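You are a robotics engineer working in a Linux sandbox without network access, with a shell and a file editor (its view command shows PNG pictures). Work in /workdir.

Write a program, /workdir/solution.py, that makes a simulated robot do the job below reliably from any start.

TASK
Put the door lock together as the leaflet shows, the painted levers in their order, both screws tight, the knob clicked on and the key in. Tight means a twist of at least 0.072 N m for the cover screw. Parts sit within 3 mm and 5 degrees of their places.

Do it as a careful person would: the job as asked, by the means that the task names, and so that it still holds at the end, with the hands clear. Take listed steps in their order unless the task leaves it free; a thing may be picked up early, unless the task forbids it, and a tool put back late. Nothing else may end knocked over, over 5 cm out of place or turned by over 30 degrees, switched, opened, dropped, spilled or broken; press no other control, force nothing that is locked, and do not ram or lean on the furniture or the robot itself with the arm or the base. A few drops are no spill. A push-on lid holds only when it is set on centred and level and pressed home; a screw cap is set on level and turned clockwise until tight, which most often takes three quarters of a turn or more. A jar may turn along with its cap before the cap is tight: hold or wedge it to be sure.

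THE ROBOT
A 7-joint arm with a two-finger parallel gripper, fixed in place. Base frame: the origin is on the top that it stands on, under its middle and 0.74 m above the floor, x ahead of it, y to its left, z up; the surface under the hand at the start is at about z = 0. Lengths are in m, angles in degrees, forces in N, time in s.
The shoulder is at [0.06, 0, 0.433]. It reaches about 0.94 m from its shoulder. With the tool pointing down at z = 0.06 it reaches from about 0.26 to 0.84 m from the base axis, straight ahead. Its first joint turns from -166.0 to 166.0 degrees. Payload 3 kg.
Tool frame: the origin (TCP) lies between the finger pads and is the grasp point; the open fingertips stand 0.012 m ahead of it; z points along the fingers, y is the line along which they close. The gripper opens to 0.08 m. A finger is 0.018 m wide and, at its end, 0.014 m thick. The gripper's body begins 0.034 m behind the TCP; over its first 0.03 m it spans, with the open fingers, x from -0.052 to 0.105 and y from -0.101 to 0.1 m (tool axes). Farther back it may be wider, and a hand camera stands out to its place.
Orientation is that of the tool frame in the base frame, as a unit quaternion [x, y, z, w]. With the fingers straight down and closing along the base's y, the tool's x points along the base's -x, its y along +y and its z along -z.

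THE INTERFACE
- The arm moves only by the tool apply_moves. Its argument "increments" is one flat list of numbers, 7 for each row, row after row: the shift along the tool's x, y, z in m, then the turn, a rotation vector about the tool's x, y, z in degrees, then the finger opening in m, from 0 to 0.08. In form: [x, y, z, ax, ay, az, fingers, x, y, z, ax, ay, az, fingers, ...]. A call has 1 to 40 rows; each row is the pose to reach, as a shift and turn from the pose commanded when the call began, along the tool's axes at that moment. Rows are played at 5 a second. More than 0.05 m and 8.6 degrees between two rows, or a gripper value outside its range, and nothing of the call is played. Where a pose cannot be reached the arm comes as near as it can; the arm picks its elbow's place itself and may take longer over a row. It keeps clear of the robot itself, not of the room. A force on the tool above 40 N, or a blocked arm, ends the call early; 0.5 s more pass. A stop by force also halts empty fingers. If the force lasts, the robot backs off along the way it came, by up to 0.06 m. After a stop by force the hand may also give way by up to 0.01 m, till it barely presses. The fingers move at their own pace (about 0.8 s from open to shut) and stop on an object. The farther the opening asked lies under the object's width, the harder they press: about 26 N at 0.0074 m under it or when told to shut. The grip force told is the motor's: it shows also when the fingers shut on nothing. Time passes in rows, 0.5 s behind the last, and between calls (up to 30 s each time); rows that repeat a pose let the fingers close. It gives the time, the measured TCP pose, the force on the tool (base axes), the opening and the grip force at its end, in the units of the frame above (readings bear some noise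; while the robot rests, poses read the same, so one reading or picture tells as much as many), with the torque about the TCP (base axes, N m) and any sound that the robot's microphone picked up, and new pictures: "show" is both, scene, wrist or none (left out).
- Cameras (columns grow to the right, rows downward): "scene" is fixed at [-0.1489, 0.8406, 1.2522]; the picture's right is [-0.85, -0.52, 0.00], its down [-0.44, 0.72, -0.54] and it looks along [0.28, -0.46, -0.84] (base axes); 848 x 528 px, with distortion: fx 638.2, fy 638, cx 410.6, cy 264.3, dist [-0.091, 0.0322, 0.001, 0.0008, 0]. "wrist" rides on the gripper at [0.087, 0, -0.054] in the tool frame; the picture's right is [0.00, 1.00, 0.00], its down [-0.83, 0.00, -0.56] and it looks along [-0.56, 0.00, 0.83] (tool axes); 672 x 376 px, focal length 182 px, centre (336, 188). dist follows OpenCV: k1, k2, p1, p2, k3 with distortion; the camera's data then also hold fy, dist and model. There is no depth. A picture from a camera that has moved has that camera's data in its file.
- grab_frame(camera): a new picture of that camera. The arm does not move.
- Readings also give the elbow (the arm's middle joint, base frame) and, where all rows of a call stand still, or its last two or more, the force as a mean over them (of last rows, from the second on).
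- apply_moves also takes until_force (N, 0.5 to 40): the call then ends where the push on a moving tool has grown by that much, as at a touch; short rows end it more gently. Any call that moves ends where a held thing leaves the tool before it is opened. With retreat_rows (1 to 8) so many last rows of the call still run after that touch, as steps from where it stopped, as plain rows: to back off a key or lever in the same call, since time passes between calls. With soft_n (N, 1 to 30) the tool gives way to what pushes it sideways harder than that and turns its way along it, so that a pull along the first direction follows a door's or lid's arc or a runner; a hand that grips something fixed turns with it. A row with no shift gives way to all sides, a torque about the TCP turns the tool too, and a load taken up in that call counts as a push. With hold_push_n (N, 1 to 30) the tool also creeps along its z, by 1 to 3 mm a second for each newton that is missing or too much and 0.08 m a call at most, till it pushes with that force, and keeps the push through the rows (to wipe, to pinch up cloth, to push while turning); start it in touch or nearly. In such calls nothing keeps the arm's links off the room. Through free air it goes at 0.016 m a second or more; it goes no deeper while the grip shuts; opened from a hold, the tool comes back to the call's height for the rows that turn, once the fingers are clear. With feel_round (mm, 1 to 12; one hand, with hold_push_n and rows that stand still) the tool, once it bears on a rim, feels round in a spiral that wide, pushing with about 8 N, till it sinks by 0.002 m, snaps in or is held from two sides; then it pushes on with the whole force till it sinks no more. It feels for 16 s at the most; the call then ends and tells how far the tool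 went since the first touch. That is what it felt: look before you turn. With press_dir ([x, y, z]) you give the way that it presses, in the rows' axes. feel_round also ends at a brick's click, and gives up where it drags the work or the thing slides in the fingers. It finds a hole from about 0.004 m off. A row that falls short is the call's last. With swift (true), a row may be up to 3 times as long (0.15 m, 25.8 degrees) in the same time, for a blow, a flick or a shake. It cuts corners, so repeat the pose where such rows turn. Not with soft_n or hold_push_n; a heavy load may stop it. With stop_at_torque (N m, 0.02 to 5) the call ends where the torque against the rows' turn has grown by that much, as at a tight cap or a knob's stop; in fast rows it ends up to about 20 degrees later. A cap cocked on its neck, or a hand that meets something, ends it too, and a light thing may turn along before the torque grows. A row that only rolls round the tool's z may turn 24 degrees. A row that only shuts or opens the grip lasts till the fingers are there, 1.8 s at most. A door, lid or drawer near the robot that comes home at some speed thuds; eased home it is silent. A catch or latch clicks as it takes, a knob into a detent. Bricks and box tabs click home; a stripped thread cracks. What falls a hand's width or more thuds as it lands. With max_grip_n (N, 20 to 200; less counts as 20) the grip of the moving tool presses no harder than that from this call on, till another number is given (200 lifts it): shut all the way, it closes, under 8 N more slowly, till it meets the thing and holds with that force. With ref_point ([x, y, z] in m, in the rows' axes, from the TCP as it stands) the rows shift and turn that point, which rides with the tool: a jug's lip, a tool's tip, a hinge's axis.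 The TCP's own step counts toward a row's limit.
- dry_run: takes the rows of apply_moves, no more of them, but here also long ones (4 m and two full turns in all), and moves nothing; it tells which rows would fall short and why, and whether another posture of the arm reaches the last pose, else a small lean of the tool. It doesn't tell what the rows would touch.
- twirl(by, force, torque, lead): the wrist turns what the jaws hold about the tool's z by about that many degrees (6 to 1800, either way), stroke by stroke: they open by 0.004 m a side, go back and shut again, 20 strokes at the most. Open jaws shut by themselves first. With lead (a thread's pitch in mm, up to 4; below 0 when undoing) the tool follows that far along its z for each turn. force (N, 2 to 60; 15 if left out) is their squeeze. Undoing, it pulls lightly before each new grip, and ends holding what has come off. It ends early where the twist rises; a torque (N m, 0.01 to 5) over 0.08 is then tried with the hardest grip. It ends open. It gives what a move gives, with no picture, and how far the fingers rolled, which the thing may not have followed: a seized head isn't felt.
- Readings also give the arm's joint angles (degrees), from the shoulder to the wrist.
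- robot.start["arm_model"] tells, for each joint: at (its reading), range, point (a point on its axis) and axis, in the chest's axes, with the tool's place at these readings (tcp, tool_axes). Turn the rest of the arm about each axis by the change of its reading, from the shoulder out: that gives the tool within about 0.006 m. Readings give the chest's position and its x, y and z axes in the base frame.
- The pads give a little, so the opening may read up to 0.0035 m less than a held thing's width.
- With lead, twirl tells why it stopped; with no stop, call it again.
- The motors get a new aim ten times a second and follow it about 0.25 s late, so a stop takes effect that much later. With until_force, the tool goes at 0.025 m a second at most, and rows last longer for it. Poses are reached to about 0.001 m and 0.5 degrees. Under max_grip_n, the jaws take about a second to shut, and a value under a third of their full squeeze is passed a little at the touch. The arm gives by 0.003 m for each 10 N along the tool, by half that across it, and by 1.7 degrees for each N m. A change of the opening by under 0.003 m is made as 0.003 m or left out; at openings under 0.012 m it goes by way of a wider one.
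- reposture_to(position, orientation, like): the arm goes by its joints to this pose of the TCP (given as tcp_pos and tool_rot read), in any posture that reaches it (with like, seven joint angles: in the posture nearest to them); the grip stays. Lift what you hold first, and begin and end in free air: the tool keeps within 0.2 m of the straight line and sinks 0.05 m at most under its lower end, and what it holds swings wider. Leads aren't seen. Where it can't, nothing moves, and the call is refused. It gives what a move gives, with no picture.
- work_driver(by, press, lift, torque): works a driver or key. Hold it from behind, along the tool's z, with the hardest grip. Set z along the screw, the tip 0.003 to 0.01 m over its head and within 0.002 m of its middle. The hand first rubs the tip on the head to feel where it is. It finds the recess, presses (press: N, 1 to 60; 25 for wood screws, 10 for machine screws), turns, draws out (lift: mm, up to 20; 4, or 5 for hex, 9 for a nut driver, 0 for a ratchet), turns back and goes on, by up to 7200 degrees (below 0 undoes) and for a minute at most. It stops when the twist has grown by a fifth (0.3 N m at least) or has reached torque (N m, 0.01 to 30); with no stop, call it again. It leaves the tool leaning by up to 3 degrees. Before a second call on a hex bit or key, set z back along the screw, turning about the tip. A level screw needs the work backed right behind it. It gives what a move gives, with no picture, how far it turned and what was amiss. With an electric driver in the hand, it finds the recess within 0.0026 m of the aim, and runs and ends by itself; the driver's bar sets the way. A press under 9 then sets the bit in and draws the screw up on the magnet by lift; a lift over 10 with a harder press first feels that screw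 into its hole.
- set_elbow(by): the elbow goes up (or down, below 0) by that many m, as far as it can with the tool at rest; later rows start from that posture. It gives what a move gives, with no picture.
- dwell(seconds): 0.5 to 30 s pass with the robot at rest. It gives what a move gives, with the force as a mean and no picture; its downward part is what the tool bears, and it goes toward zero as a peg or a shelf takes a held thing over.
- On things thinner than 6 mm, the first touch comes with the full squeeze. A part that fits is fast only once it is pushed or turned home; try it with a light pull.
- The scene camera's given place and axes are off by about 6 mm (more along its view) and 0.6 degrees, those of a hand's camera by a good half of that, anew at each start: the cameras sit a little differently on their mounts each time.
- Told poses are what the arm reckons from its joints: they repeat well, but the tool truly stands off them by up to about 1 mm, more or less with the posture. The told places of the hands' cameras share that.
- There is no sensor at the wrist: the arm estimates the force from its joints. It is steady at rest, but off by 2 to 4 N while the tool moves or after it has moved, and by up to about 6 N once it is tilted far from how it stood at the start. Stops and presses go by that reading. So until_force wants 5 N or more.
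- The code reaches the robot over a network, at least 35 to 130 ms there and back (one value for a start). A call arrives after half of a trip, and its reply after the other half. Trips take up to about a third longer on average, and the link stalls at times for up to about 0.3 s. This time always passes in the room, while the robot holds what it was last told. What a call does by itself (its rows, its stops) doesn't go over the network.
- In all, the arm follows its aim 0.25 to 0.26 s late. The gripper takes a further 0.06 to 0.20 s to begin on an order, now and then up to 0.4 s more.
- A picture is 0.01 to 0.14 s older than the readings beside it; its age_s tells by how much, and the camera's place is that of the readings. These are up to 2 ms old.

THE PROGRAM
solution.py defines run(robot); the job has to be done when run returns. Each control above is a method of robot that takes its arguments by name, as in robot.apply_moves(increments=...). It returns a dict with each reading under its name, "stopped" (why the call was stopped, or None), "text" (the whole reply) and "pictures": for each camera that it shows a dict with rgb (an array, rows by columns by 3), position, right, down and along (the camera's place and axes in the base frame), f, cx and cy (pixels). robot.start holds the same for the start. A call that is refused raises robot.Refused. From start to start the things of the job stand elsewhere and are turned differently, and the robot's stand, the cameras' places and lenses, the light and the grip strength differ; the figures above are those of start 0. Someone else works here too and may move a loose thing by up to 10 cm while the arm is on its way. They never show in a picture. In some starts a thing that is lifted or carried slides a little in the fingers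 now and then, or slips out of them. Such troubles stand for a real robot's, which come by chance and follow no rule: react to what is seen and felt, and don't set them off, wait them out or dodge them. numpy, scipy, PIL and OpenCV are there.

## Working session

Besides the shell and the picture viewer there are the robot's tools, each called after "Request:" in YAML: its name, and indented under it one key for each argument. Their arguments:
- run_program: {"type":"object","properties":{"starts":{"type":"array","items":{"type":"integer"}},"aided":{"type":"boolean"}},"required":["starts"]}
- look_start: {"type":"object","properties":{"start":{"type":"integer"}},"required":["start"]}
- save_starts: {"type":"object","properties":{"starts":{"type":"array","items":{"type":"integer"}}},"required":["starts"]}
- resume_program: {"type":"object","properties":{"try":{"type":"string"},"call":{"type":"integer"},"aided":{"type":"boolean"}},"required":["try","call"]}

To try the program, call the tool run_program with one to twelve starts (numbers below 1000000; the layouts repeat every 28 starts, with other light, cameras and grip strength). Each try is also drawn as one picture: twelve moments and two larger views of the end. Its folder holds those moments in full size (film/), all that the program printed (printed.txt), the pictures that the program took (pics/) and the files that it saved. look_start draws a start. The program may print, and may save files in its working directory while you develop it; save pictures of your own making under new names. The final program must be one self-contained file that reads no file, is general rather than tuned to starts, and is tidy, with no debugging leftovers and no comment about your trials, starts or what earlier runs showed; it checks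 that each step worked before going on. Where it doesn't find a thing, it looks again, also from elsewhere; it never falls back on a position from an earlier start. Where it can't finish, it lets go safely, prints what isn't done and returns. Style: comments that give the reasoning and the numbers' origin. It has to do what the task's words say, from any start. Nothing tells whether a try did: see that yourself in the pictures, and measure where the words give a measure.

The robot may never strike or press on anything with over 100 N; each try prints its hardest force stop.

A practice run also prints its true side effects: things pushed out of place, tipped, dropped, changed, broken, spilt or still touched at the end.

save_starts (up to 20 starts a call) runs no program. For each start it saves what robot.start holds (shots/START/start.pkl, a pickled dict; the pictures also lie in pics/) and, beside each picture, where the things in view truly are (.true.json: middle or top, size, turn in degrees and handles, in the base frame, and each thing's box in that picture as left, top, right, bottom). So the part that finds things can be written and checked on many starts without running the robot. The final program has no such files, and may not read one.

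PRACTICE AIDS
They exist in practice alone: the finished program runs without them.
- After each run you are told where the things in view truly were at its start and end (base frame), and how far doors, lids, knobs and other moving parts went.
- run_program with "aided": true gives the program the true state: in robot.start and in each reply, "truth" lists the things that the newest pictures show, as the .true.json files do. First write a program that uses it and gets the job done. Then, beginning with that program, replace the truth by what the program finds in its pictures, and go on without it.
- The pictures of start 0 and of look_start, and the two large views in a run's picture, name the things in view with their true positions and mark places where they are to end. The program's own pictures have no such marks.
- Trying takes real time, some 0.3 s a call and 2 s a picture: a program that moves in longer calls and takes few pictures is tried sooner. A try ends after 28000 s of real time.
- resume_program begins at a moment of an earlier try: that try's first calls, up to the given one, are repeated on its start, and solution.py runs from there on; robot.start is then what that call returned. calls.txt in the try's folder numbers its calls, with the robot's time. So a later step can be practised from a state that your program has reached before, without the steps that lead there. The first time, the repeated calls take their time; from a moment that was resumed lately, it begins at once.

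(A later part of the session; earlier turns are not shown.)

```bash
cd /workdir; cat src/k_hand.py src/l_job.py
```

```text
# ----------------------------------------------------------------------------
# Handling one part: taking, carrying, fitting, sliding
# ----------------------------------------------------------------------------

# Offsets (along the tool's x and y) at which a seat may truly be, and the odds of each;
# the slanting camera tells x worst.
OFFSETS = grid(*[np.arange(-3.2, 3.3, 0.2)] * 2, [0]) * MM
ODDS = (1 + length(OFFSETS / MM / [1.6, 1.2, 1]) ** 2) ** -2.5


def likeliest_offset(misses):
    """Where to try next, after tries (offset, height reached) that missed. The parts have 0.3 to 0.7 mm of play."""
    odds = ODDS.copy()
    for offset, _ in misses:
        odds *= 1 - 0.85 * np.exp(-(length(OFFSETS - offset) / (0.7 * MM)) ** 2)
    # Tries that got deeper than others were past a first rim, and so nearly right.
    deeper = [offset for offset, height in misses if all(height < other + 1.3 for _, other in misses)]
    if len(deeper) < len(misses):
        odds *= 0.05 + np.exp(-(length(OFFSETS - np.mean(deeper, 0)) / (1.2 * MM)) ** 2)
    return OFFSETS[odds.argmax()]


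class Hand:
    def __init__(self, bench):
        self.bench, self.arm = bench, bench.arm
        self.name, self.hold, self.width = None, None, 0
        self.way_out, self.failures = [], []

    def enter(self, posture, path, opening=None):
        """Go to the outer end of a path, if the controller will follow it in from there."""
        self.arm.travel(posture, self.bench.air_blocks())
        if opening is not None:
            self.arm.set_fingers(opening)
        if not self.arm.can_follow(path[::-1]):
            raise NoWay('the arm would come too near its own body')

    def leave(self):
        """Back out to free air, the first stretch slowly."""
        way, self.way_out = self.way_out, []
        for number, T in enumerate(way):
            self.arm.line(T, 0.03 if number else 8 * MM)
            if self.arm.stopped and not self.holding():
                self.arm.line(T)

    def holding(self):
        """The opening reads up to 3.5 mm under a held part's width. A lost part is next sought under the hand."""
        if self.name and self.arm.width < max(self.width - 5 * MM, 1.2 * MM):
            T = self.arm.T @ self.hold
            self.bench.guesses[self.name] = raised(T, FLOOR + 5 - THINGS[self.name].foot(T) / MM)
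            self.name, self.arm.load = None, np.zeros((0, 4))
        return self.name is not None

    def check_hold(self):
        if not self.holding():
            raise Setback('the part slipped out of the fingers')

    def set_hold(self, T):
        self.hold = inv(self.arm.T) @ T
        self.arm.load = np.c_[carry(self.hold, THINGS[self.name].samples[0][:60]), np.full(60, 2 * MM)]

    def approach(self, name, plan):
        """Bring the open fingers to the part. Gives the part's pose, as seen on the way, and the tool's that suits it."""
        arm, bench, thing, T = self.arm, self.bench, THINGS[name], self.bench.poses[name]
        doubted = any(length((failure - plan.path[0])[:3, 3]) < 15 * MM for failure in self.failures)
        self.failures.append(plan.path[0])
        self.enter(plan.posture, plan.path, plan.opening)
        for number in range(len(plan.path) - 2, 0, -1):
            self.way_out = plan.path[number + 1:]
            arm.move(plan.path[number])
        self.way_out = plan.path[1:]

        # A last look from this posture takes out the arm's own error, and shows if the part has been moved meanwhile.
        spread = [1.5, 1.5, 0.2, 0.1, 0.1, 0.01 if thing.spins == 2 and tilt_of(T) < 50 else 2]
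        T, found = fit(thing, T, [arm.look()], spread, None, bench.others(name), 3)
        trace('standoff', name, found, T)
        if found < 0.22 and not doubted:
            raise Setback(f'the {name} is no longer where it was')

        # Where the fingertips have to go right down to what the part lies on, they feel for it.
        tool = T @ inv(bench.poses[name]) @ plan.path[0]
        deeper = 2 * (hand_room(raised(tool, -0.8), plan.opening, bench.blocks(name)) < 0)
        arm.feel(between(tool, arm.aim, [0.15])[0], 8, 4 * MM) or arm.feel(raised(tool, -deeper))
        trace('down', name, six(inv(tool) @ arm.T), deeper, bool(arm.stopped))
        if length((arm.T - tool)[:3, 3]) > 2.8 * MM:
            raise Setback(f'the fingers met something beside the {name}')
        return T, tool

    def shut_on(self, name, plan):
        arm = self.arm
        arm.play([arm.aim] * 6, 0, max_grip_n=60)
        view = arm.look()
        trace('shut', name, arm.width / MM, plan.width / MM, arm.reply['grip_force'])
        if not max(plan.width - 4.5 * MM, 1.5 * MM) < arm.width < plan.width + 2.5 * MM:
            arm.set_fingers(plan.opening)
            raise Setback(f'the fingers did not shut on the {name}')
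        return view

    def take(self, name, plan):
        arm, bench, thing = self.arm, self.bench, THINGS[name]
        T, tool = self.approach(name, plan)
        view = self.shut_on(name, plan)

        # The pads have centred and squared the part; its height is still that of its support.
        T = pose(view.tool[:3, 1] * (inv(tool) @ view.tool)[1, 3]) @ T
        spread = [1.5, 1.5, 0.1, 0.5, 0.5, 0.01 if thing.spins == 2 and tilt_of(T) < 50 else 3]
        T, found = fit(thing, T, [view], spread, None, bench.others(name), 3)
        trace('held', name, found, T)
        self.name, self.width = name, max(arm.width, plan.width - MM)
        self.set_hold(T)
        bench.forget(name)
        self.failures.pop()
        self.way_out = [pose((corner - plan.path[0])[:3, 3]) @ arm.aim for corner in plan.path[1:]]
        self.leave()
        self.check_hold()

    def slide(self, name, plan):
        """Slide a part along the bench. The cover, the heaviest, takes about 5 N; more means that it has met something."""
        arm, shift = self.arm, pose(plan.shift)
        T, _ = self.approach(name, plan)
        if not arm.can_follow(shift @ np.array(plan.path)):
            raise NoWay('the arm would come too near its own body')
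        if plan.width:
            self.shut_on(name, plan)
        start = raised(arm.T, 1 if plan.width else 0)
        arm.play([start])
        arm.feel(shift @ start, 18, 8 * MM)
        trace('slid', name, plan.shift / MM, (arm.T - start)[:3, 3] / MM, bool(arm.stopped), arm.force)
        if length((arm.T - shift @ start)[:3, 3]) < 5 * MM:
            self.failures.pop()
        shift = pose((arm.T - start)[:3, 3] * [1, 1, 0])
        self.bench.note(name, shift @ T)
        arm.set_fingers(plan.opening)
        self.way_out = [shift @ corner for corner in plan.path[1:]]
        self.leave()

    def watch(self):
        """Look at the part in the fingers, where it may have slid; gives the picture."""
        view = self.arm.look()
        self.check_hold()
        thing, T, y = THINGS[self.name], view.tool @ self.hold, view.tool[:3, 1]
        # One picture cannot tell a shift along the sight line. A part slides downward between
        # the pads and pivots on them, so every change is put down to those two motions.
        x = unit(np.cross(Z, y))
        frame = pose(spot(view.tool, 8 * MM * Z), np.c_[x, y, np.cross(x, y)])
        twist, swing = 0.01 if thing.spins == 2 else 1, thing.radius / (4 * MM)

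        def merit(guess, shown=None, reach=1.2):
            """The share of edges found. Those that run the way of a slide fit anyway, so they count for little."""
            shown = view.edge_points(thing, guess) if shown is None else shown
            if not len(shown):
                return 0
            match = Match(view, thing, guess, shown, reach)
            telling = np.abs(match.slopes[:, 2]) + 0.2
            return telling @ match.support / (telling @ match.extent + 2)

        def credit(guess):
            """A slide has to fit clearly better, the more so if it goes against the part's weight or turns it far."""
            slide = inv(frame) @ guess @ inv(T) @ frame
            return merit(guess) - 0.15 - 0.15 * max(-slide[2, 3] / MM, 0) - 0.03 * np.clip(length(turn_of(slide)) - 5, 0, 5)

        kept = fit(thing, T, [view], [0.05, 0.3, 0.6, 0.2, 0.5, twist], frame, reach=2.5)[0]
        slides = grid([0], [0], np.arange(-3, 14), [0], 3 * np.arange(-(swing // 3), swing // 3 + 1), [0])
        shown, guesses = view.edge_points(thing, T), frame @ nudge(slides) @ inv(frame) @ T
        # The size of a large part in the picture does tell its distance.
        spread = [1 if thing.radius > 0.04 else 0.15, 0.3, 1, 0.5, swing / 4, twist]
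        slid = max((fit(thing, guess, [view], spread, frame, reach=3)[0]
                    for guess in sorted(guesses, key=lambda guess: merit(guess, shown, 2))[-6:]), key=credit)
        best = slid if credit(slid) > merit(kept) else kept
        trace('watch', self.name, merit(kept), merit(best), six(inv(frame) @ best @ inv(T) @ frame), best)
        self.set_hold(best)
        return view

    def let_go(self, T):
        """Open by 3 mm, which is all the room there is in the case, and note the part as lying at T."""
        name, arm = self.name, self.arm
        arm.set_fingers(self.width + 3.5 * MM)
        self.name, arm.load = None, np.zeros((0, 4))
        self.bench.note(name, T)

    def carry_to(self, setting):
        """Carry the part to the free air over a place; tells whether the arm found a way."""
        try:
            self.enter(setting.posture, [raised(setting.place.T @ inv(self.hold), setting.drop), tool_pose(setting.posture)])
        except NoWay:
            self.arm.refused.append(setting.posture)
            return False
        finally:
            self.check_hold()
        self.way_out = [self.arm.aim]
        return True

    def lay_down(self, setting):
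        arm, place = self.arm, setting.place.T
        arm.move(raised(place @ inv(self.hold), 25))
        self.watch()
        arm.feel(raised(place @ inv(self.hold), -3), step=2.5 * MM)
        self.check_hold()
        self.let_go(arm.T @ self.hold)
        arm.set_fingers(self.width + 12 * MM)
        # A part that was let go leaning may have fallen against the hand, which therefore leaves along its fingers.
        back = arm.aim @ pose(-40 * MM * Z)
        if hand_room(raised(back, [0, 30, 60]), arm.opening, self.bench.blocks() + STAND).min() > 0:
            self.way_out = [back, raised(back, 60)]
        self.leave()

    def sight(self, case):
        """Where the case is, as seen in the same picture as the held part."""
        view = self.watch()
        others = self.bench.others('case') + [(THINGS[self.name], view.tool @ self.hold)]
        case, found = fit(THINGS['case'], case, [view], [1, 1, 0.7, 0.02, 0.02, 0.3], None, others, 3)
        trace('sight', found, six(inv(self.bench.poses['case']) @ case))
        return case

    def peck(self, goal, drop, slack, misses):
        """Lower the part at a few spots round the goal, till it goes down to the drop height. Tells whether it did."""
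        arm, axes = self.arm, rot(2, yaw_of(goal))
        for lift in (0, 3, 3, 3, 3):
            aim = pose(axes @ likeliest_offset(misses)) @ goal
            arm.play([raised(arm.T, lift)] + [raised(aim, (arm.T - goal)[2, 3] / MM + lift)] * 2)
            arm.feel(raised(aim, drop - 1.5))
            self.check_hold()
            offset = axes.T @ (arm.T - goal)[:3, 3]
            trace('peck', self.name, axes.T @ (aim - goal)[:3, 3] / MM, offset / MM, drop, bool(arm.stopped), arm.T @ self.hold)
            if offset[2] / MM < drop + slack:
                return True
            misses.append((offset * [1, 1, 0], offset[2] / MM))
        return False

    def push_home(self):
        """A push fit takes up to 24 N, for which the arm gives by 7 mm. It is home once it has been heard to snap."""
        arm = self.arm
        if 'snap' in arm.heard():
            return True
        arm.feel(raised(arm.T, -16), 30)
        trace('pushed', arm.stopped, arm.heard())
        return 'snap' in arm.heard()

    def insert(self, setting):
        """Lower the part into its seat and let go. Gives the case's pose as seen from there."""
        arm, bench, name = self.arm, self.bench, self.name
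        thing, step, case, misses = THINGS[name], STEPS[name], bench.poses['case'], []
        seat = inv(case) @ setting.place.T
        if step.guide in bench.fitted:
            # Halfway between the seat and where the part that it has to meet was seen.
            shifts = inv(case) @ bench.poses[step.guide] @ inv(STEPS[step.guide].seat @ THINGS[step.guide].twins)
            seat = between(seat, shifts[length(turn_of(shifts)).argmin()] @ seat, [0.5])[0]
            seat = pose([*seat[:2, 3], (inv(case) @ setting.place.T)[2, 3]], seat[:3, :3])

        arm.move(raised(case @ seat @ inv(self.hold), step.hover + 16))
        case = self.sight(case)
        for round_ in range(4):
            drops = np.arange(0, step.drop + 1.1, 0.5)
            free = hand_room(raised(case @ seat @ inv(self.hold), drops), self.width, bench.blocks() + STAND) > -0.5 * MM
            if not free.any():
                raise Setback(f'the {name} has slid too far in the fingers')
            drop = drops[free.argmax()]
            slack = step.slack + 0.3 * round_ + max(setting.drop - drop, 0)
            # A part that keeps stopping short, well past the first rim, may have slid unseen. It is let go and looked at.
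            lowest = min((height for _, height in misses), default=step.hover)
            if round_ == 3 and lowest < step.hover - 6:
                slack = max(slack, lowest + 1 - drop)
            arm.move(raised(case @ seat @ inv(self.hold), step.hover), 5 * MM)
            case = self.sight(case)
            goal = case @ seat @ inv(self.hold)
            if self.peck(goal, drop, slack, misses):
                if name == 'knob':
                    seated = self.push_home()
                else:
                    # The hand also gets down where the part has caught at one end and tipped in the fingers.
                    T = self.watch().tool @ self.hold
                    seated = (carry(T, thing.corners) - carry(case @ seat, thing.corners))[:, 2].max() / MM < drop + slack + 1.5
                if seated:
                    self.way_out = [raised(arm.T, 35), raised(arm.T, max(112 - arm.T[2, 3] / MM, 60))]
                    self.let_go(case @ step.seat)
                    return case
            arm.move(raised(arm.T, max(step.hover - (arm.T - goal)[2, 3] / MM, 0)), 5 * MM)
        raise Setback(f'the {name} would not go into its seat')
# ----------------------------------------------------------------------------
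# The job
# ----------------------------------------------------------------------------

class Job:
    def __init__(self, robot):
        self.arm = Arm(robot)
        self.bench = Bench(self.arm)
        self.hand = Hand(self.bench)
        self.tight = []

    def get_bearings(self):
        """Find the tall things from high above, calibrate the camera on the case, then look for the parts."""
        arm, bench = self.arm, self.bench
        views = bench.ring_of_views()
        arm.mount = mount_from_pads(views)
        for view in views:
            view.remount(arm.mount)
        bench.wood = bench_hue(views)
        for _ in range(3):
            bench.weigh(views)
            if bench.find_fixtures():
                break
            known = 'case' in bench.poses and 'leaflet' in bench.poses
            views += bench.look_over(spread_over(bench.workplace(300), 0.06), 0.5, 2) if known else bench.ring_of_views()
        else:
            raise NotFound('the case and the things that stand round it were not all found')
        bench.unknown_height = 80
        rim = carry(bench.poses['case'], grid([-80, 0, 100], [-60, 0, 60], [RIM + 1]) * MM)
        arm.mount, case = calibrate(bench.look_over(rim, 0.22, 6, ['case']), arm.mount, bench.poses['case'])
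        bench.note('case', THINGS['case'].levelled(case))
        bench.survey(bench.workplace(300))
        bench.unknown_height = 60
        trace('survey', six(case), {n[:6]: round(float(m), 2) for n, m in bench.merits.items()})

    def misfit(self, name, case):
        """How far a part is from its seat, as a share of what is allowed: 2 mm and 3.5 degrees.

        The task allows 3 mm and 5 degrees. The cover has to be within 1 mm for the screws to pass,
        and level: caught on the follower's hub, it slopes by 1.2 degrees or more.
        """
        thing = THINGS[name]
        offsets = inv(case @ STEPS[name].seat @ thing.twins) @ thing.upright_twin(self.bench.poses[name])
        if name == 'cover':
            holes = level(POSTS, 0) * MM
            return max(length((carry(offsets[0], holes) - holes) * [1, 1, 0.5]).max() / MM, tilt_of(offsets[0]) / 0.72)
        angle = tilt_of(offsets[0]) if thing.spins == 2 else length(turn_of(offsets)).min()
        return max(length(spot(offsets[0], thing.middle) - thing.middle) / (2 * MM), angle / 3.5)

    def check_seat(self, name, case):
        """On the way out, look from two places whether the part sits."""
        arm, bench, hand = self.arm, self.bench, self.hand
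        arm.move(hand.way_out.pop(0), 8 * MM)
        views = [arm.look()]
        hand.leave()
        sidesteps = pose(rot(2, yaw_of(arm.T) + np.array([180, 130, 230, 90, 270])) @ X * 0.06) @ arm.aim
        for T in sidesteps[hand_room(sidesteps, arm.opening, bench.blocks() + STAND) > 2.9 * MM][:1]:
            arm.line(T)
        views.append(arm.look())
        twist = 0.01 if THINGS[name].spins == 2 else 3
        T, found = fit(THINGS[name], bench.poses[name], views, [1.5, 1.5, 0.5, 0.5, 0.5, twist], None, bench.others(name))
        bench.note(name, bench.poses['case'] @ inv(case) @ T)
        trace('check', name, found, self.misfit(name, bench.poses['case']), six(inv(case @ STEPS[name].seat) @ T), T)
        return found > 0.25 and self.misfit(name, bench.poses['case']) < 1

    def advance(self, name, waiting=(), reserved=()):
        """One move toward having a part in the lock, or out of the way of those waiting. Tells whether it is in."""
        bench, hand = self.bench, self.hand
        bench.locate(name)
        if not waiting and self.misfit(name, bench.poses['case']) < 1.25:
            return True
        planner = Planner(bench, name, reserved)
        blockers = [other for other in planner.lying_on() if other not in waiting]
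        if not blockers:
            plan, places = planner.next_move(hand.failures, bool(waiting))
            if plan is None:
                raise Setback(f'the hand cannot get at the {name}')
            trace('plan', name, plan.cost, plan.width / MM, plan.opening / MM, plan.in_the_way, places and places[0].in_lock, six(inv(planner.T) @ plan.path[0] @ pose(R=FINGERS_DOWN)))
            blockers = [other for other in plan.in_the_way if other not in waiting]
            reserved = [*reserved, *planner.ground(plan)]
        if blockers:
            return self.advance(blockers[0], (*waiting, name), reserved)
        if places is None:
            hand.slide(name, plan)
            return False
        hand.take(name, plan)
        hand.watch()
        for _ in range(3):
            setting = planner.setting(inv(hand.hold), hand.width, places)
            if setting and hand.carry_to(setting):
                if setting.place.in_lock:
                    return self.check_seat(name, hand.insert(setting))
                hand.lay_down(setting)
                return False
        raise Setback(f'the {name} cannot be set down as it is held')

    def free_hand(self):
        """After a setback: back out, and lay down on the bench whatever is still held."""
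        hand = self.hand
        for _ in range(3):
            try:
                hand.leave()
                if not hand.holding():
                    self.arm.line(raised(self.arm.aim, max(112 - self.arm.T[2, 3] / MM, 0)))
                    return
                self.bench.guesses[hand.name] = self.arm.T @ hand.hold
                planner = Planner(self.bench, hand.name)
                setting = planner.setting(inv(hand.hold), hand.width, planner.free_places())
                if setting and hand.carry_to(setting):
                    hand.lay_down(setting)
            except Setback as setback:
                print(f'While freeing the hand: {setback}.')
        if hand.holding():
            hand.way_out = [self.arm.aim]
            self.arm.feel(raised(self.arm.aim, -self.arm.aim[2, 3] / MM), step=4 * MM)
            hand.let_go(self.arm.T @ hand.hold)
            hand.leave()

    def persist(self, action, name, tries):
        """Repeat an action until it reports success."""
        setbacks = 0
        for _ in range(3 * tries):
            try:
                if action(name):
                    return
            except Setback as setback:
                print(f'{name}: {setback}.')
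                self.free_hand()
                setbacks += 3 if isinstance(setback, NotFound) else 1
                if setbacks >= tries:
                    break
        raise Setback(f'no way on with the {name}')

    def tighten(self, name):
        """Turn a screw in by its head, to 0.1 N m (0.072 is asked). Its pitch is 0.8 mm."""
        arm, bench, hand = self.arm, self.bench, self.hand
        grip = at(z=12.5) @ pose(FINGERTIP * Z, FINGERS_DOWN)
        planner = Planner(bench, name)
        setting = planner.setting(grip, 20 * MM, planner.seats())
        if setting is None:
            raise Setback(f'the hand cannot get at the {name}')
        tool = setting.place.T @ grip
        hand.enter(setting.posture, [tool, tool_pose(setting.posture)], 20 * MM)
        hand.way_out = [arm.aim]
        arm.move(raised(tool, 20))
        view = arm.look()
        case, _ = fit(THINGS['case'], bench.poses['case'], [view], [1, 1, 0.7, 0.02, 0.02, 0.3], None, bench.others('case'), 3)
        arm.feel(case @ inv(bench.poses['case']) @ tool, step=3 * MM)
        start = arm.T[2, 3]
        for _ in range(5):
            arm.note(arm.robot.twirl(by=1080, force=25, torque=0.1, lead=0.8))
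            trace('twirl', name, arm.stopped, arm.reply.get('fingers rolled'), (start - arm.T[2, 3]) / MM)
            if arm.stopped:
                break
        tight = 'torque asked' in str(arm.stopped)
        arm.aim, arm.opening = arm.T, 20 * MM
        hand.way_out = [raised(arm.T, 20), raised(arm.T, 60)]
        hand.leave()
        if not tight:
            raise Setback(f'the {name} did not come tight')
        bench.note(name, raised(setting.place.T, -4.5))
        return True

    def assemble(self):
        self.get_bearings()
        for name in STEPS:
            self.hand.failures = []
            self.persist(self.advance, name, 5)
            self.bench.fitted.append(name)
            trace('FITTED', name)
            # The cover would turn along with a single screw, so both go in before either is tightened.
            for screw in SCREWS if name == SCREWS[-1] else ():
                self.persist(self.tighten, screw, 2)
                self.tight.append(screw)


def run(robot):
    job = Job(robot)
    try:
        job.assemble()
    except (Setback, robot.Refused) as setback:
        job.free_hand()
        left = [f'fit the {name}' for name in STEPS if name not in job.bench.fitted]
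        left += [f'tighten the {name}' for name in SCREWS if name not in job.tight]
        print(f'Stopped: {setback}. Not done: {", ".join(left)}.')
    else:
        print('The lock is put together.')
```

```bash
cd /workdir; cat dev/mk.sh dev/exp_lib.py dev/go_on.py dev/exp3.py dev/tp.py dev/why.py dev/ed.py dev/sm.py
```

```text
#!/bin/sh
# usage: mk.sh extra files...
cd /workdir; for f in src/[a-z]_*.py "$@"; do cat $f; echo; echo; done > solution.py; python3 -c "import time;t=time.time();import solution;print(time.time()-t)"
import pickle, os, sys, builtins, time, traceback
np.set_printoptions(precision=1, suppress=True, linewidth=170)
def six(T): return np.r_[T[:3,3]*1000,turn_of(T)]
def fmt(x):
    if isinstance(x,(float,np.floating)): return round(float(x),2)
    if isinstance(x,np.ndarray): return '['+' '.join('%g'%(round(float(v),1)+0) for v in x.ravel())+']'
    return x
def print(*a):
    with open('dbg.txt','a') as f: builtins.print(DEV['robot'].n,*map(fmt,a),file=f)
LIMIT=600; DEV={}; T0=time.time()
def trace(*a):
    a=list(a)
    if getattr(a[-1],'shape',0)==(4,4):
        with open('log.pkl','ab') as f: pickle.dump(dict(tag=a[0],n=DEV['robot'].n,name=a[1],T=a[-1]),f)
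        a[-1:]=['vs',versus(a[1],a[-1],DEV['robot'].truth)]
    if a[0] in('FITTED','survey'):
        import resource
        a+=['t=%d cpu=%d sim=%d mem=%d'%(time.time()-T0,time.process_time(),DEV['job'].arm.reply['clock'],resource.getrusage(0).ru_maxrss/1000)]; j=DEV['job']; b=j.bench
        pickle.dump(dict(poses=b.poses,guesses=b.guesses,fitted=b.fitted,wood=b.wood,mount=j.arm.mount,tight=j.tight,opening=j.arm.opening),open('state%d.pkl'%DEV['robot'].n,'wb'))
    print(*a)
class Proxy:
    def __init__(s,r): s.r=r; s.start=r.start; s.Refused=r.Refused; s.n=0; s.truth={}; s.eat(r.start)
    def eat(s,r):
        k=0
        for t in r.get('truth',[]):
            if t['name'].endswith('screw'): k+=1; s.truth['screw%d'%k]=t
            s.truth[t['name']]=t
    def __getattr__(s,name):
        def f(**k):
            d={a:(np.round(b,3).tolist() if a in('position','press_dir') else np.round(b).astype(int).tolist() if a=='like' else (len(b)//7,np.round(np.array(b[-7:])*[1e3,1e3,1e3,1,1,1,1e3],1).tolist()) if a=='increments' else b) for a,b in k.items() if a!='orientation'}
            with open('trace.txt','a') as o:
                t=time.time()
                try: r=getattr(s.r,name)(**k)
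                except s.Refused as e: o.write(f'REFUSED {name} {d} {e}\n'); raise
                s.n+=1; s.eat(r)
                o.write(f"{s.n} {time.time()-t:.1f}s {name} {d} -> "+(f"t={r['clock']} p={r['tcp_pos']} F={r['ft_force']} w={r['gripper_width']} q={np.round(r['joint angles']).astype(int).tolist()} {r['stopped'] or ''} {' '.join(l for l in r['text'].splitlines() if 'heard' in l or 'short' in l or 'went' in l)}" if 'tcp_pos' in r else r['text'][:300])+'\n')
            return r
        return f
_look=Arm.look
def look(self):
    v=_look(self); j=DEV['job']
    with open('log.pkl','ab') as f: pickle.dump(dict(tag='look',n=DEV['robot'].n,tool=v.tool,opening=v.opening,mount=self.mount,f=v.f,c=v.centre+.5,poses=j.bench.poses,name=j.hand.name,hold=j.hand.hold,truth=DEV['robot'].truth,q=self.q,png=cv2.imencode('.png',v.rgb)[1]),f)
    return v
Arm.look=look
_init=Job.__init__
def init(self,robot): DEV['job']=self; _init(self,robot)
Job.__init__=init
def guarded(f):
    def run(robot):
        import signal,threading
        def late(*a): raise KeyboardInterrupt('watchdog')
        signal.signal(signal.SIGALRM,late); signal.alarm(LIMIT)
        t=threading.Timer(LIMIT+60,lambda:os._exit(1)); t.daemon=True; t.start()
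        DEV['robot']=Proxy(robot); cv2.setNumThreads(1)
        try: f(DEV['robot'])
        except BaseException: print(traceback.format_exc())
        signal.alarm(0); t.cancel()
    return run
TN={'follower':'follower','deadbolt':'deadbolt','snib':'snib','spring':'latch spring','latch bolt':'latch bolt','cover':'lock cover','keep':'bolt keep','key':'door key','spindle':'square spindle','rose':'knob rose','knob':'oval door knob','first screw':'cover screw','second screw':'cover screw'}
for c in ('red','blue','yellow','green','orange'): TN[c+' lever']=c+'-painted lock lever'
def versus(n,T,truth):
    t=truth.get(TN.get(n)); m=spot(T,THINGS[n].middle)
    if t is None: return np.zeros(0)
    if 'screw' in n: t=min((truth[k] for k in truth if k.startswith('screw') or k=='cover screw'),key=lambda t:length(m-t['centre']))
    per={'spindle':90,'knob':180,'spring':180,'rose':1e-3}.get(n,1e-3 if 'screw' in n else 360)
    return np.r_[(m-t['centre'])*1000,wrap(yaw_of(T)-t.get('yaw',0),per),0 if n=='spring' else tilt_of(T)-t.get('tilt',0)]
_persist=Job.persist
def persist(self,action,name,tries):
    try: _persist(self,action,name,min(tries,TRIES))
    except Exception as e:
        print('GAVE UP',name,e if isinstance(e,Setback) else traceback.format_exc())
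        try: self.free_hand()
        except Exception: print(traceback.format_exc())
        if name=='cover' or action.__name__=='x': raise
Job.persist=persist
TRIES=3; LIMIT=2700
run=guarded(run)
def restore(robot,s):
    st=pickle.load(open(f'/workdir/dev/poses/state{s}.pkl','rb')); j=Job(robot); b=j.bench
    b.poses,b.guesses,b.wood,j.arm.mount=st['poses'],st['guesses'],st['wood'],st['mount']; b.unknown_height=60
    j.arm.line(at(z=max(0, 340 - j.arm.aim[2, 3] / MM)) @ j.arm.aim)
    return j
def steps(j,names,tries=2):
    for name in names:
        j.hand.failures=[]
        try:
            if name=='tighten':
                for n in SCREWS: n in j.bench.fitted and j.persist(j.tighten,n,2)
            else: j.persist(j.advance,name,tries); j.bench.fitted.append(name); trace('FITTED',name)
        except Exception as e:
            print('GAVE UP',name,e if isinstance(e,Setback) else traceback.format_exc()); j.free_hand()
            if name=='cover': return
def main(robot):
    s=[k for k in range(32) if length(np.subtract(pickle.load(open(f'/workdir/shots/{k}/start.pkl','rb'))['tcp_pos'],robot.start['tcp_pos']))<3e-4][0]
    if os.path.exists(f'/workdir/dev/poses/state{s}.pkl'): j=restore(robot,s)
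    else: j=Job(robot); j.get_bearings()
    EXP(j,s)
run=guarded(main)
from sv import *
def pitch(G): return round(float(np.degrees(np.arcsin(G[2,0]))))
def fall(S,T):
    R=T[:3,:3]; D=turn(np.r_[[[0,0,0]],rot(2,np.arange(0,360,10))@X*1.0])
    for _ in range(300):
        k=(S.poise(D@R)-1e-7*(np.arange(37)==0)).argmin()
        if k==0: break
        R=D[k]@R
    U=S.levelled(S.upright_twin(pose(spot(T,S.centre),R)@pose(-S.centre))); return raised(U,-S.foot(U)/MM)
def advance(b,n,chain,o,res=()):
    P=Planner(b,n,res); st=STEPS[n]
    top=[x for x in P.lying_on() if x not in chain]
    if top: o.append(f'[{top[0][:6]} on {n[:6]}]'); return advance(b,top[0],chain+[n],o,res)
    p,pl=P.next_move([],bool(chain))
    if not p: o.append(f'NONE {n}'); return None
    if p.in_the_way:
        x=[x for x in p.in_the_way if x not in chain]
        if not x: o.append(f'CYCLE {n}'); return None
        o.append(f'[{x[0][:6]} by {n[:6]}]'); return advance(b,x[0],chain+[n],o,[*res,*P.ground(p)])
    if pl is None:
        o.append(f'slide {n[:6]} {p.shift[:2]*1000//1} p{pitch(p.path[0])} o{p.opening*1000:.0f}'); b.note(n,pose(p.shift)@P.T); return False
    g=inv(P.T)@p.path[0]; S=P.setting(g,p.width,pl); seat=S.place.in_lock; T=S.place.T; b.note(n,T if seat else fall(THINGS[n],T))
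    if VERB or not seat or p.cost>40: o.append(f"{'' if seat else 'park '}{n[:6]} c{p.cost:.0f} w{p.width*1000:.0f}+{(p.opening-p.width)*1000:.0f} p{pitch(p.path[0])}/{pitch(T@g)}"+(f' d{S.drop}' if S.drop else '')+(f' t{tilt_of(T):.0f}>{tilt_of(b.poses[n]):.0f}' if tilt_of(T)>1 else '') if VERB or p.cost>30 else 'park')
    return seat
VERB=len(sys.argv)==2
def bench_of(s):
    b=Bench(FakeArm(TOLD_MOUNT)); b.poses=pickle.load(open(f'poses/{s}.pkl','rb')); b.guesses=dict(b.poses); return b
if __name__=='__main__':
  for s in map(int,sys.argv[1:]):
    b=bench_of(s); t=time.time(); o=[]
    for n in STEPS:
        if n not in b.poses: continue
        for k in range(8):
            r=advance(b,n,[],o)
            if r is not False: break
        b.note(n,b.poses['case']@STEPS[n].seat); b.fitted.append(n)
        if VERB: print('%.1f'%(time.time()-t),'; '.join(o),flush=True); o=[]
    print(s,'%.0fs'%(time.time()-t),'; '.join(o).replace(']; ',']'),flush=True)
from tp import *
from collections import Counter
import linecache
def why(f):
    C=Counter()
    def prof(fr,ev,arg):
        if ev=='return' and fr.f_code.co_name in('plan','posture_for','ranked'):
            n=fr.f_code.co_qualname.replace('Planner.','').replace('.<locals>','')
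            C[(n,fr.f_lineno,len(arg) if n=='ranked' else bool(arg))]+=1
    sys.setprofile(prof); f(); sys.setprofile(None); return ' '.join(f'{k[0]}:{k[1]}:{k[2]}x{v}' for k,v in C.items())
ims=[]
for a in sys.argv[1:]:
    s,n=a.split(':'); b=bench_of(s); n=[k for k in STEPS if k.startswith(n)][0]
    for m in STEPS:
        if m==n: break
        b.note(m,b.poses['case']@STEPS[m].seat); b.fitted.append(m)
    P=Planner(b,n); print(a,fmt(six(P.T)),'foot',fmt(P.thing.foot(P.T)*1000),'slides',len(P.slides()))
    print('  take',why(lambda:P.taking(P.free_places(),[],True))); print('  slide',why(lambda:P.sliding([])))
    ims.append(top(b.poses,c=P.middle,span=380,size=300,title=a))
while len(ims)%5: ims.append(ims[0]*0)
cv2.imwrite('/workdir/v/a.png',np.vstack([np.hstack(ims[i:i+5]) for i in range(0,len(ims),5)])[...,::-1])
def sub(f,*pairs):
    f='/workdir/src/'+[g for g in __import__('os').listdir('/workdir/src') if g.startswith(f+'_')][0]; s=open(f).read()
    for a,b in zip(pairs[::2],pairs[1::2]):
        if isinstance(a,tuple):
            assert s.count(a[0])==1,(s.count(a[0]),a); i=s.index(a[0]); j=s.index(a[1],i) if a[1] else len(s); s=s[:i]+b+s[j:]
        else:
            assert s.count(a)==1,(s.count(a),a); s=s.replace(a,b)
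    open(f,'w').write(s)
import os,sys,re,glob
# usage: sm.py RUN [starts]  : only the unusual lines
run=sys.argv[1]
for d in sorted(glob.glob(f'/workdir/runs/{run}_start*'),key=lambda d:int(d.split('start')[1])):
    if len(sys.argv)>2 and d.split('start')[1] not in sys.argv[2:]: continue
    s=int(d.split('start')[1]); print('==',s,'layout',s%28); last=''; tb=0; prev=None; rep=0
    try: lines=open(d+'/dbg.txt').read().splitlines()
    except FileNotFoundError: continue
    for l in lines:
        w=l.split()
        if len(w)<2 or not w[0].isdigit():
            if re.match(r'\w*(Error|Interrupt|Refused|Setback)',l): print('   ',loc,l[:150])
            if 'solution.py' in l: loc=l.split('line')[1]
            continue
        tag=w[1]; m=re.search(r'vs \[(.*)\]',l); v=[abs(float(x)) for x in m.group(1).split()] if m else []
        if v and 'screw' in l and max(v[:3])>25: v=[]; l=l[:m.start()]
        bad=bool(v) and (max(v[:3])>2.6 or max(v[3:])>3)
        nums=[float(x) for x in re.findall(r'(?<= )-?\d+\.?\d*(?= |$)',re.sub(r'\[.*?\]|\(.*?\)','',l))]
        show=bad
        if tag=='survey': l=l.split()[0]+' survey '+' '.join(f'{a}:{b}' for a,b in re.findall(r"'([\w ]+)': (-?[\d.]+)",l) if float(b)<.8); show=len(l.split())>2
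        elif tag=='FITTED': last=l
        elif tag=='inspect': show|=nums[1]<.72 or nums[0]<3
        elif tag=='plan': show=nums[0]>30 or '[] True' not in l
        elif tag=='standoff': show|=nums[0]<.4
        elif tag=='down': x=[abs(float(t)) for t in re.search(r'\[(.*?)\]',l).group(1).split()]; show=max(x)>1.8
        elif tag=='shut': show=abs(nums[0]-nums[1])>1.8
        elif tag=='held': show|=nums[0]<.35
        elif tag=='watch': x=[abs(float(t)) for t in re.search(r'\[(.*?)\]',l).group(1).split()]; show|=max(x)>1.2 or nums[1]<.35
        elif tag=='sight': x=[abs(float(t)) for t in re.search(r'\[(.*?)\]',l).group(1).split()]; show=max(x)>1.8 or nums[0]<.4
        elif tag=='peck': x=[float(t) for t in re.findall(r'\[(.*?)\]',l)[1].split()]; show|='[0 0 0]' not in l or x[2]-nums[0]>2.2
        elif tag=='check': show|=nums[0]<.4 or nums[1]>.7
        else: show=True
        if show:
            key=(tag,w[2] if len(w)>2 else '')
            rep=rep+1 if tag in('watch','peck','sight') and prev and prev[0] in('watch','peck','sight') and key[1]==prev[1] else 0; prev=key
            l=re.sub(r'stopped in row \d+: the force.*','40N',l)
            if tag=='plan': l=l[:l.rindex('[')]
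            if rep<int(os.environ.get('REP',2)) and tag!='touch' and not (tag=='shut' and 'cover' in l): print(l[:130])
    print(last)
```

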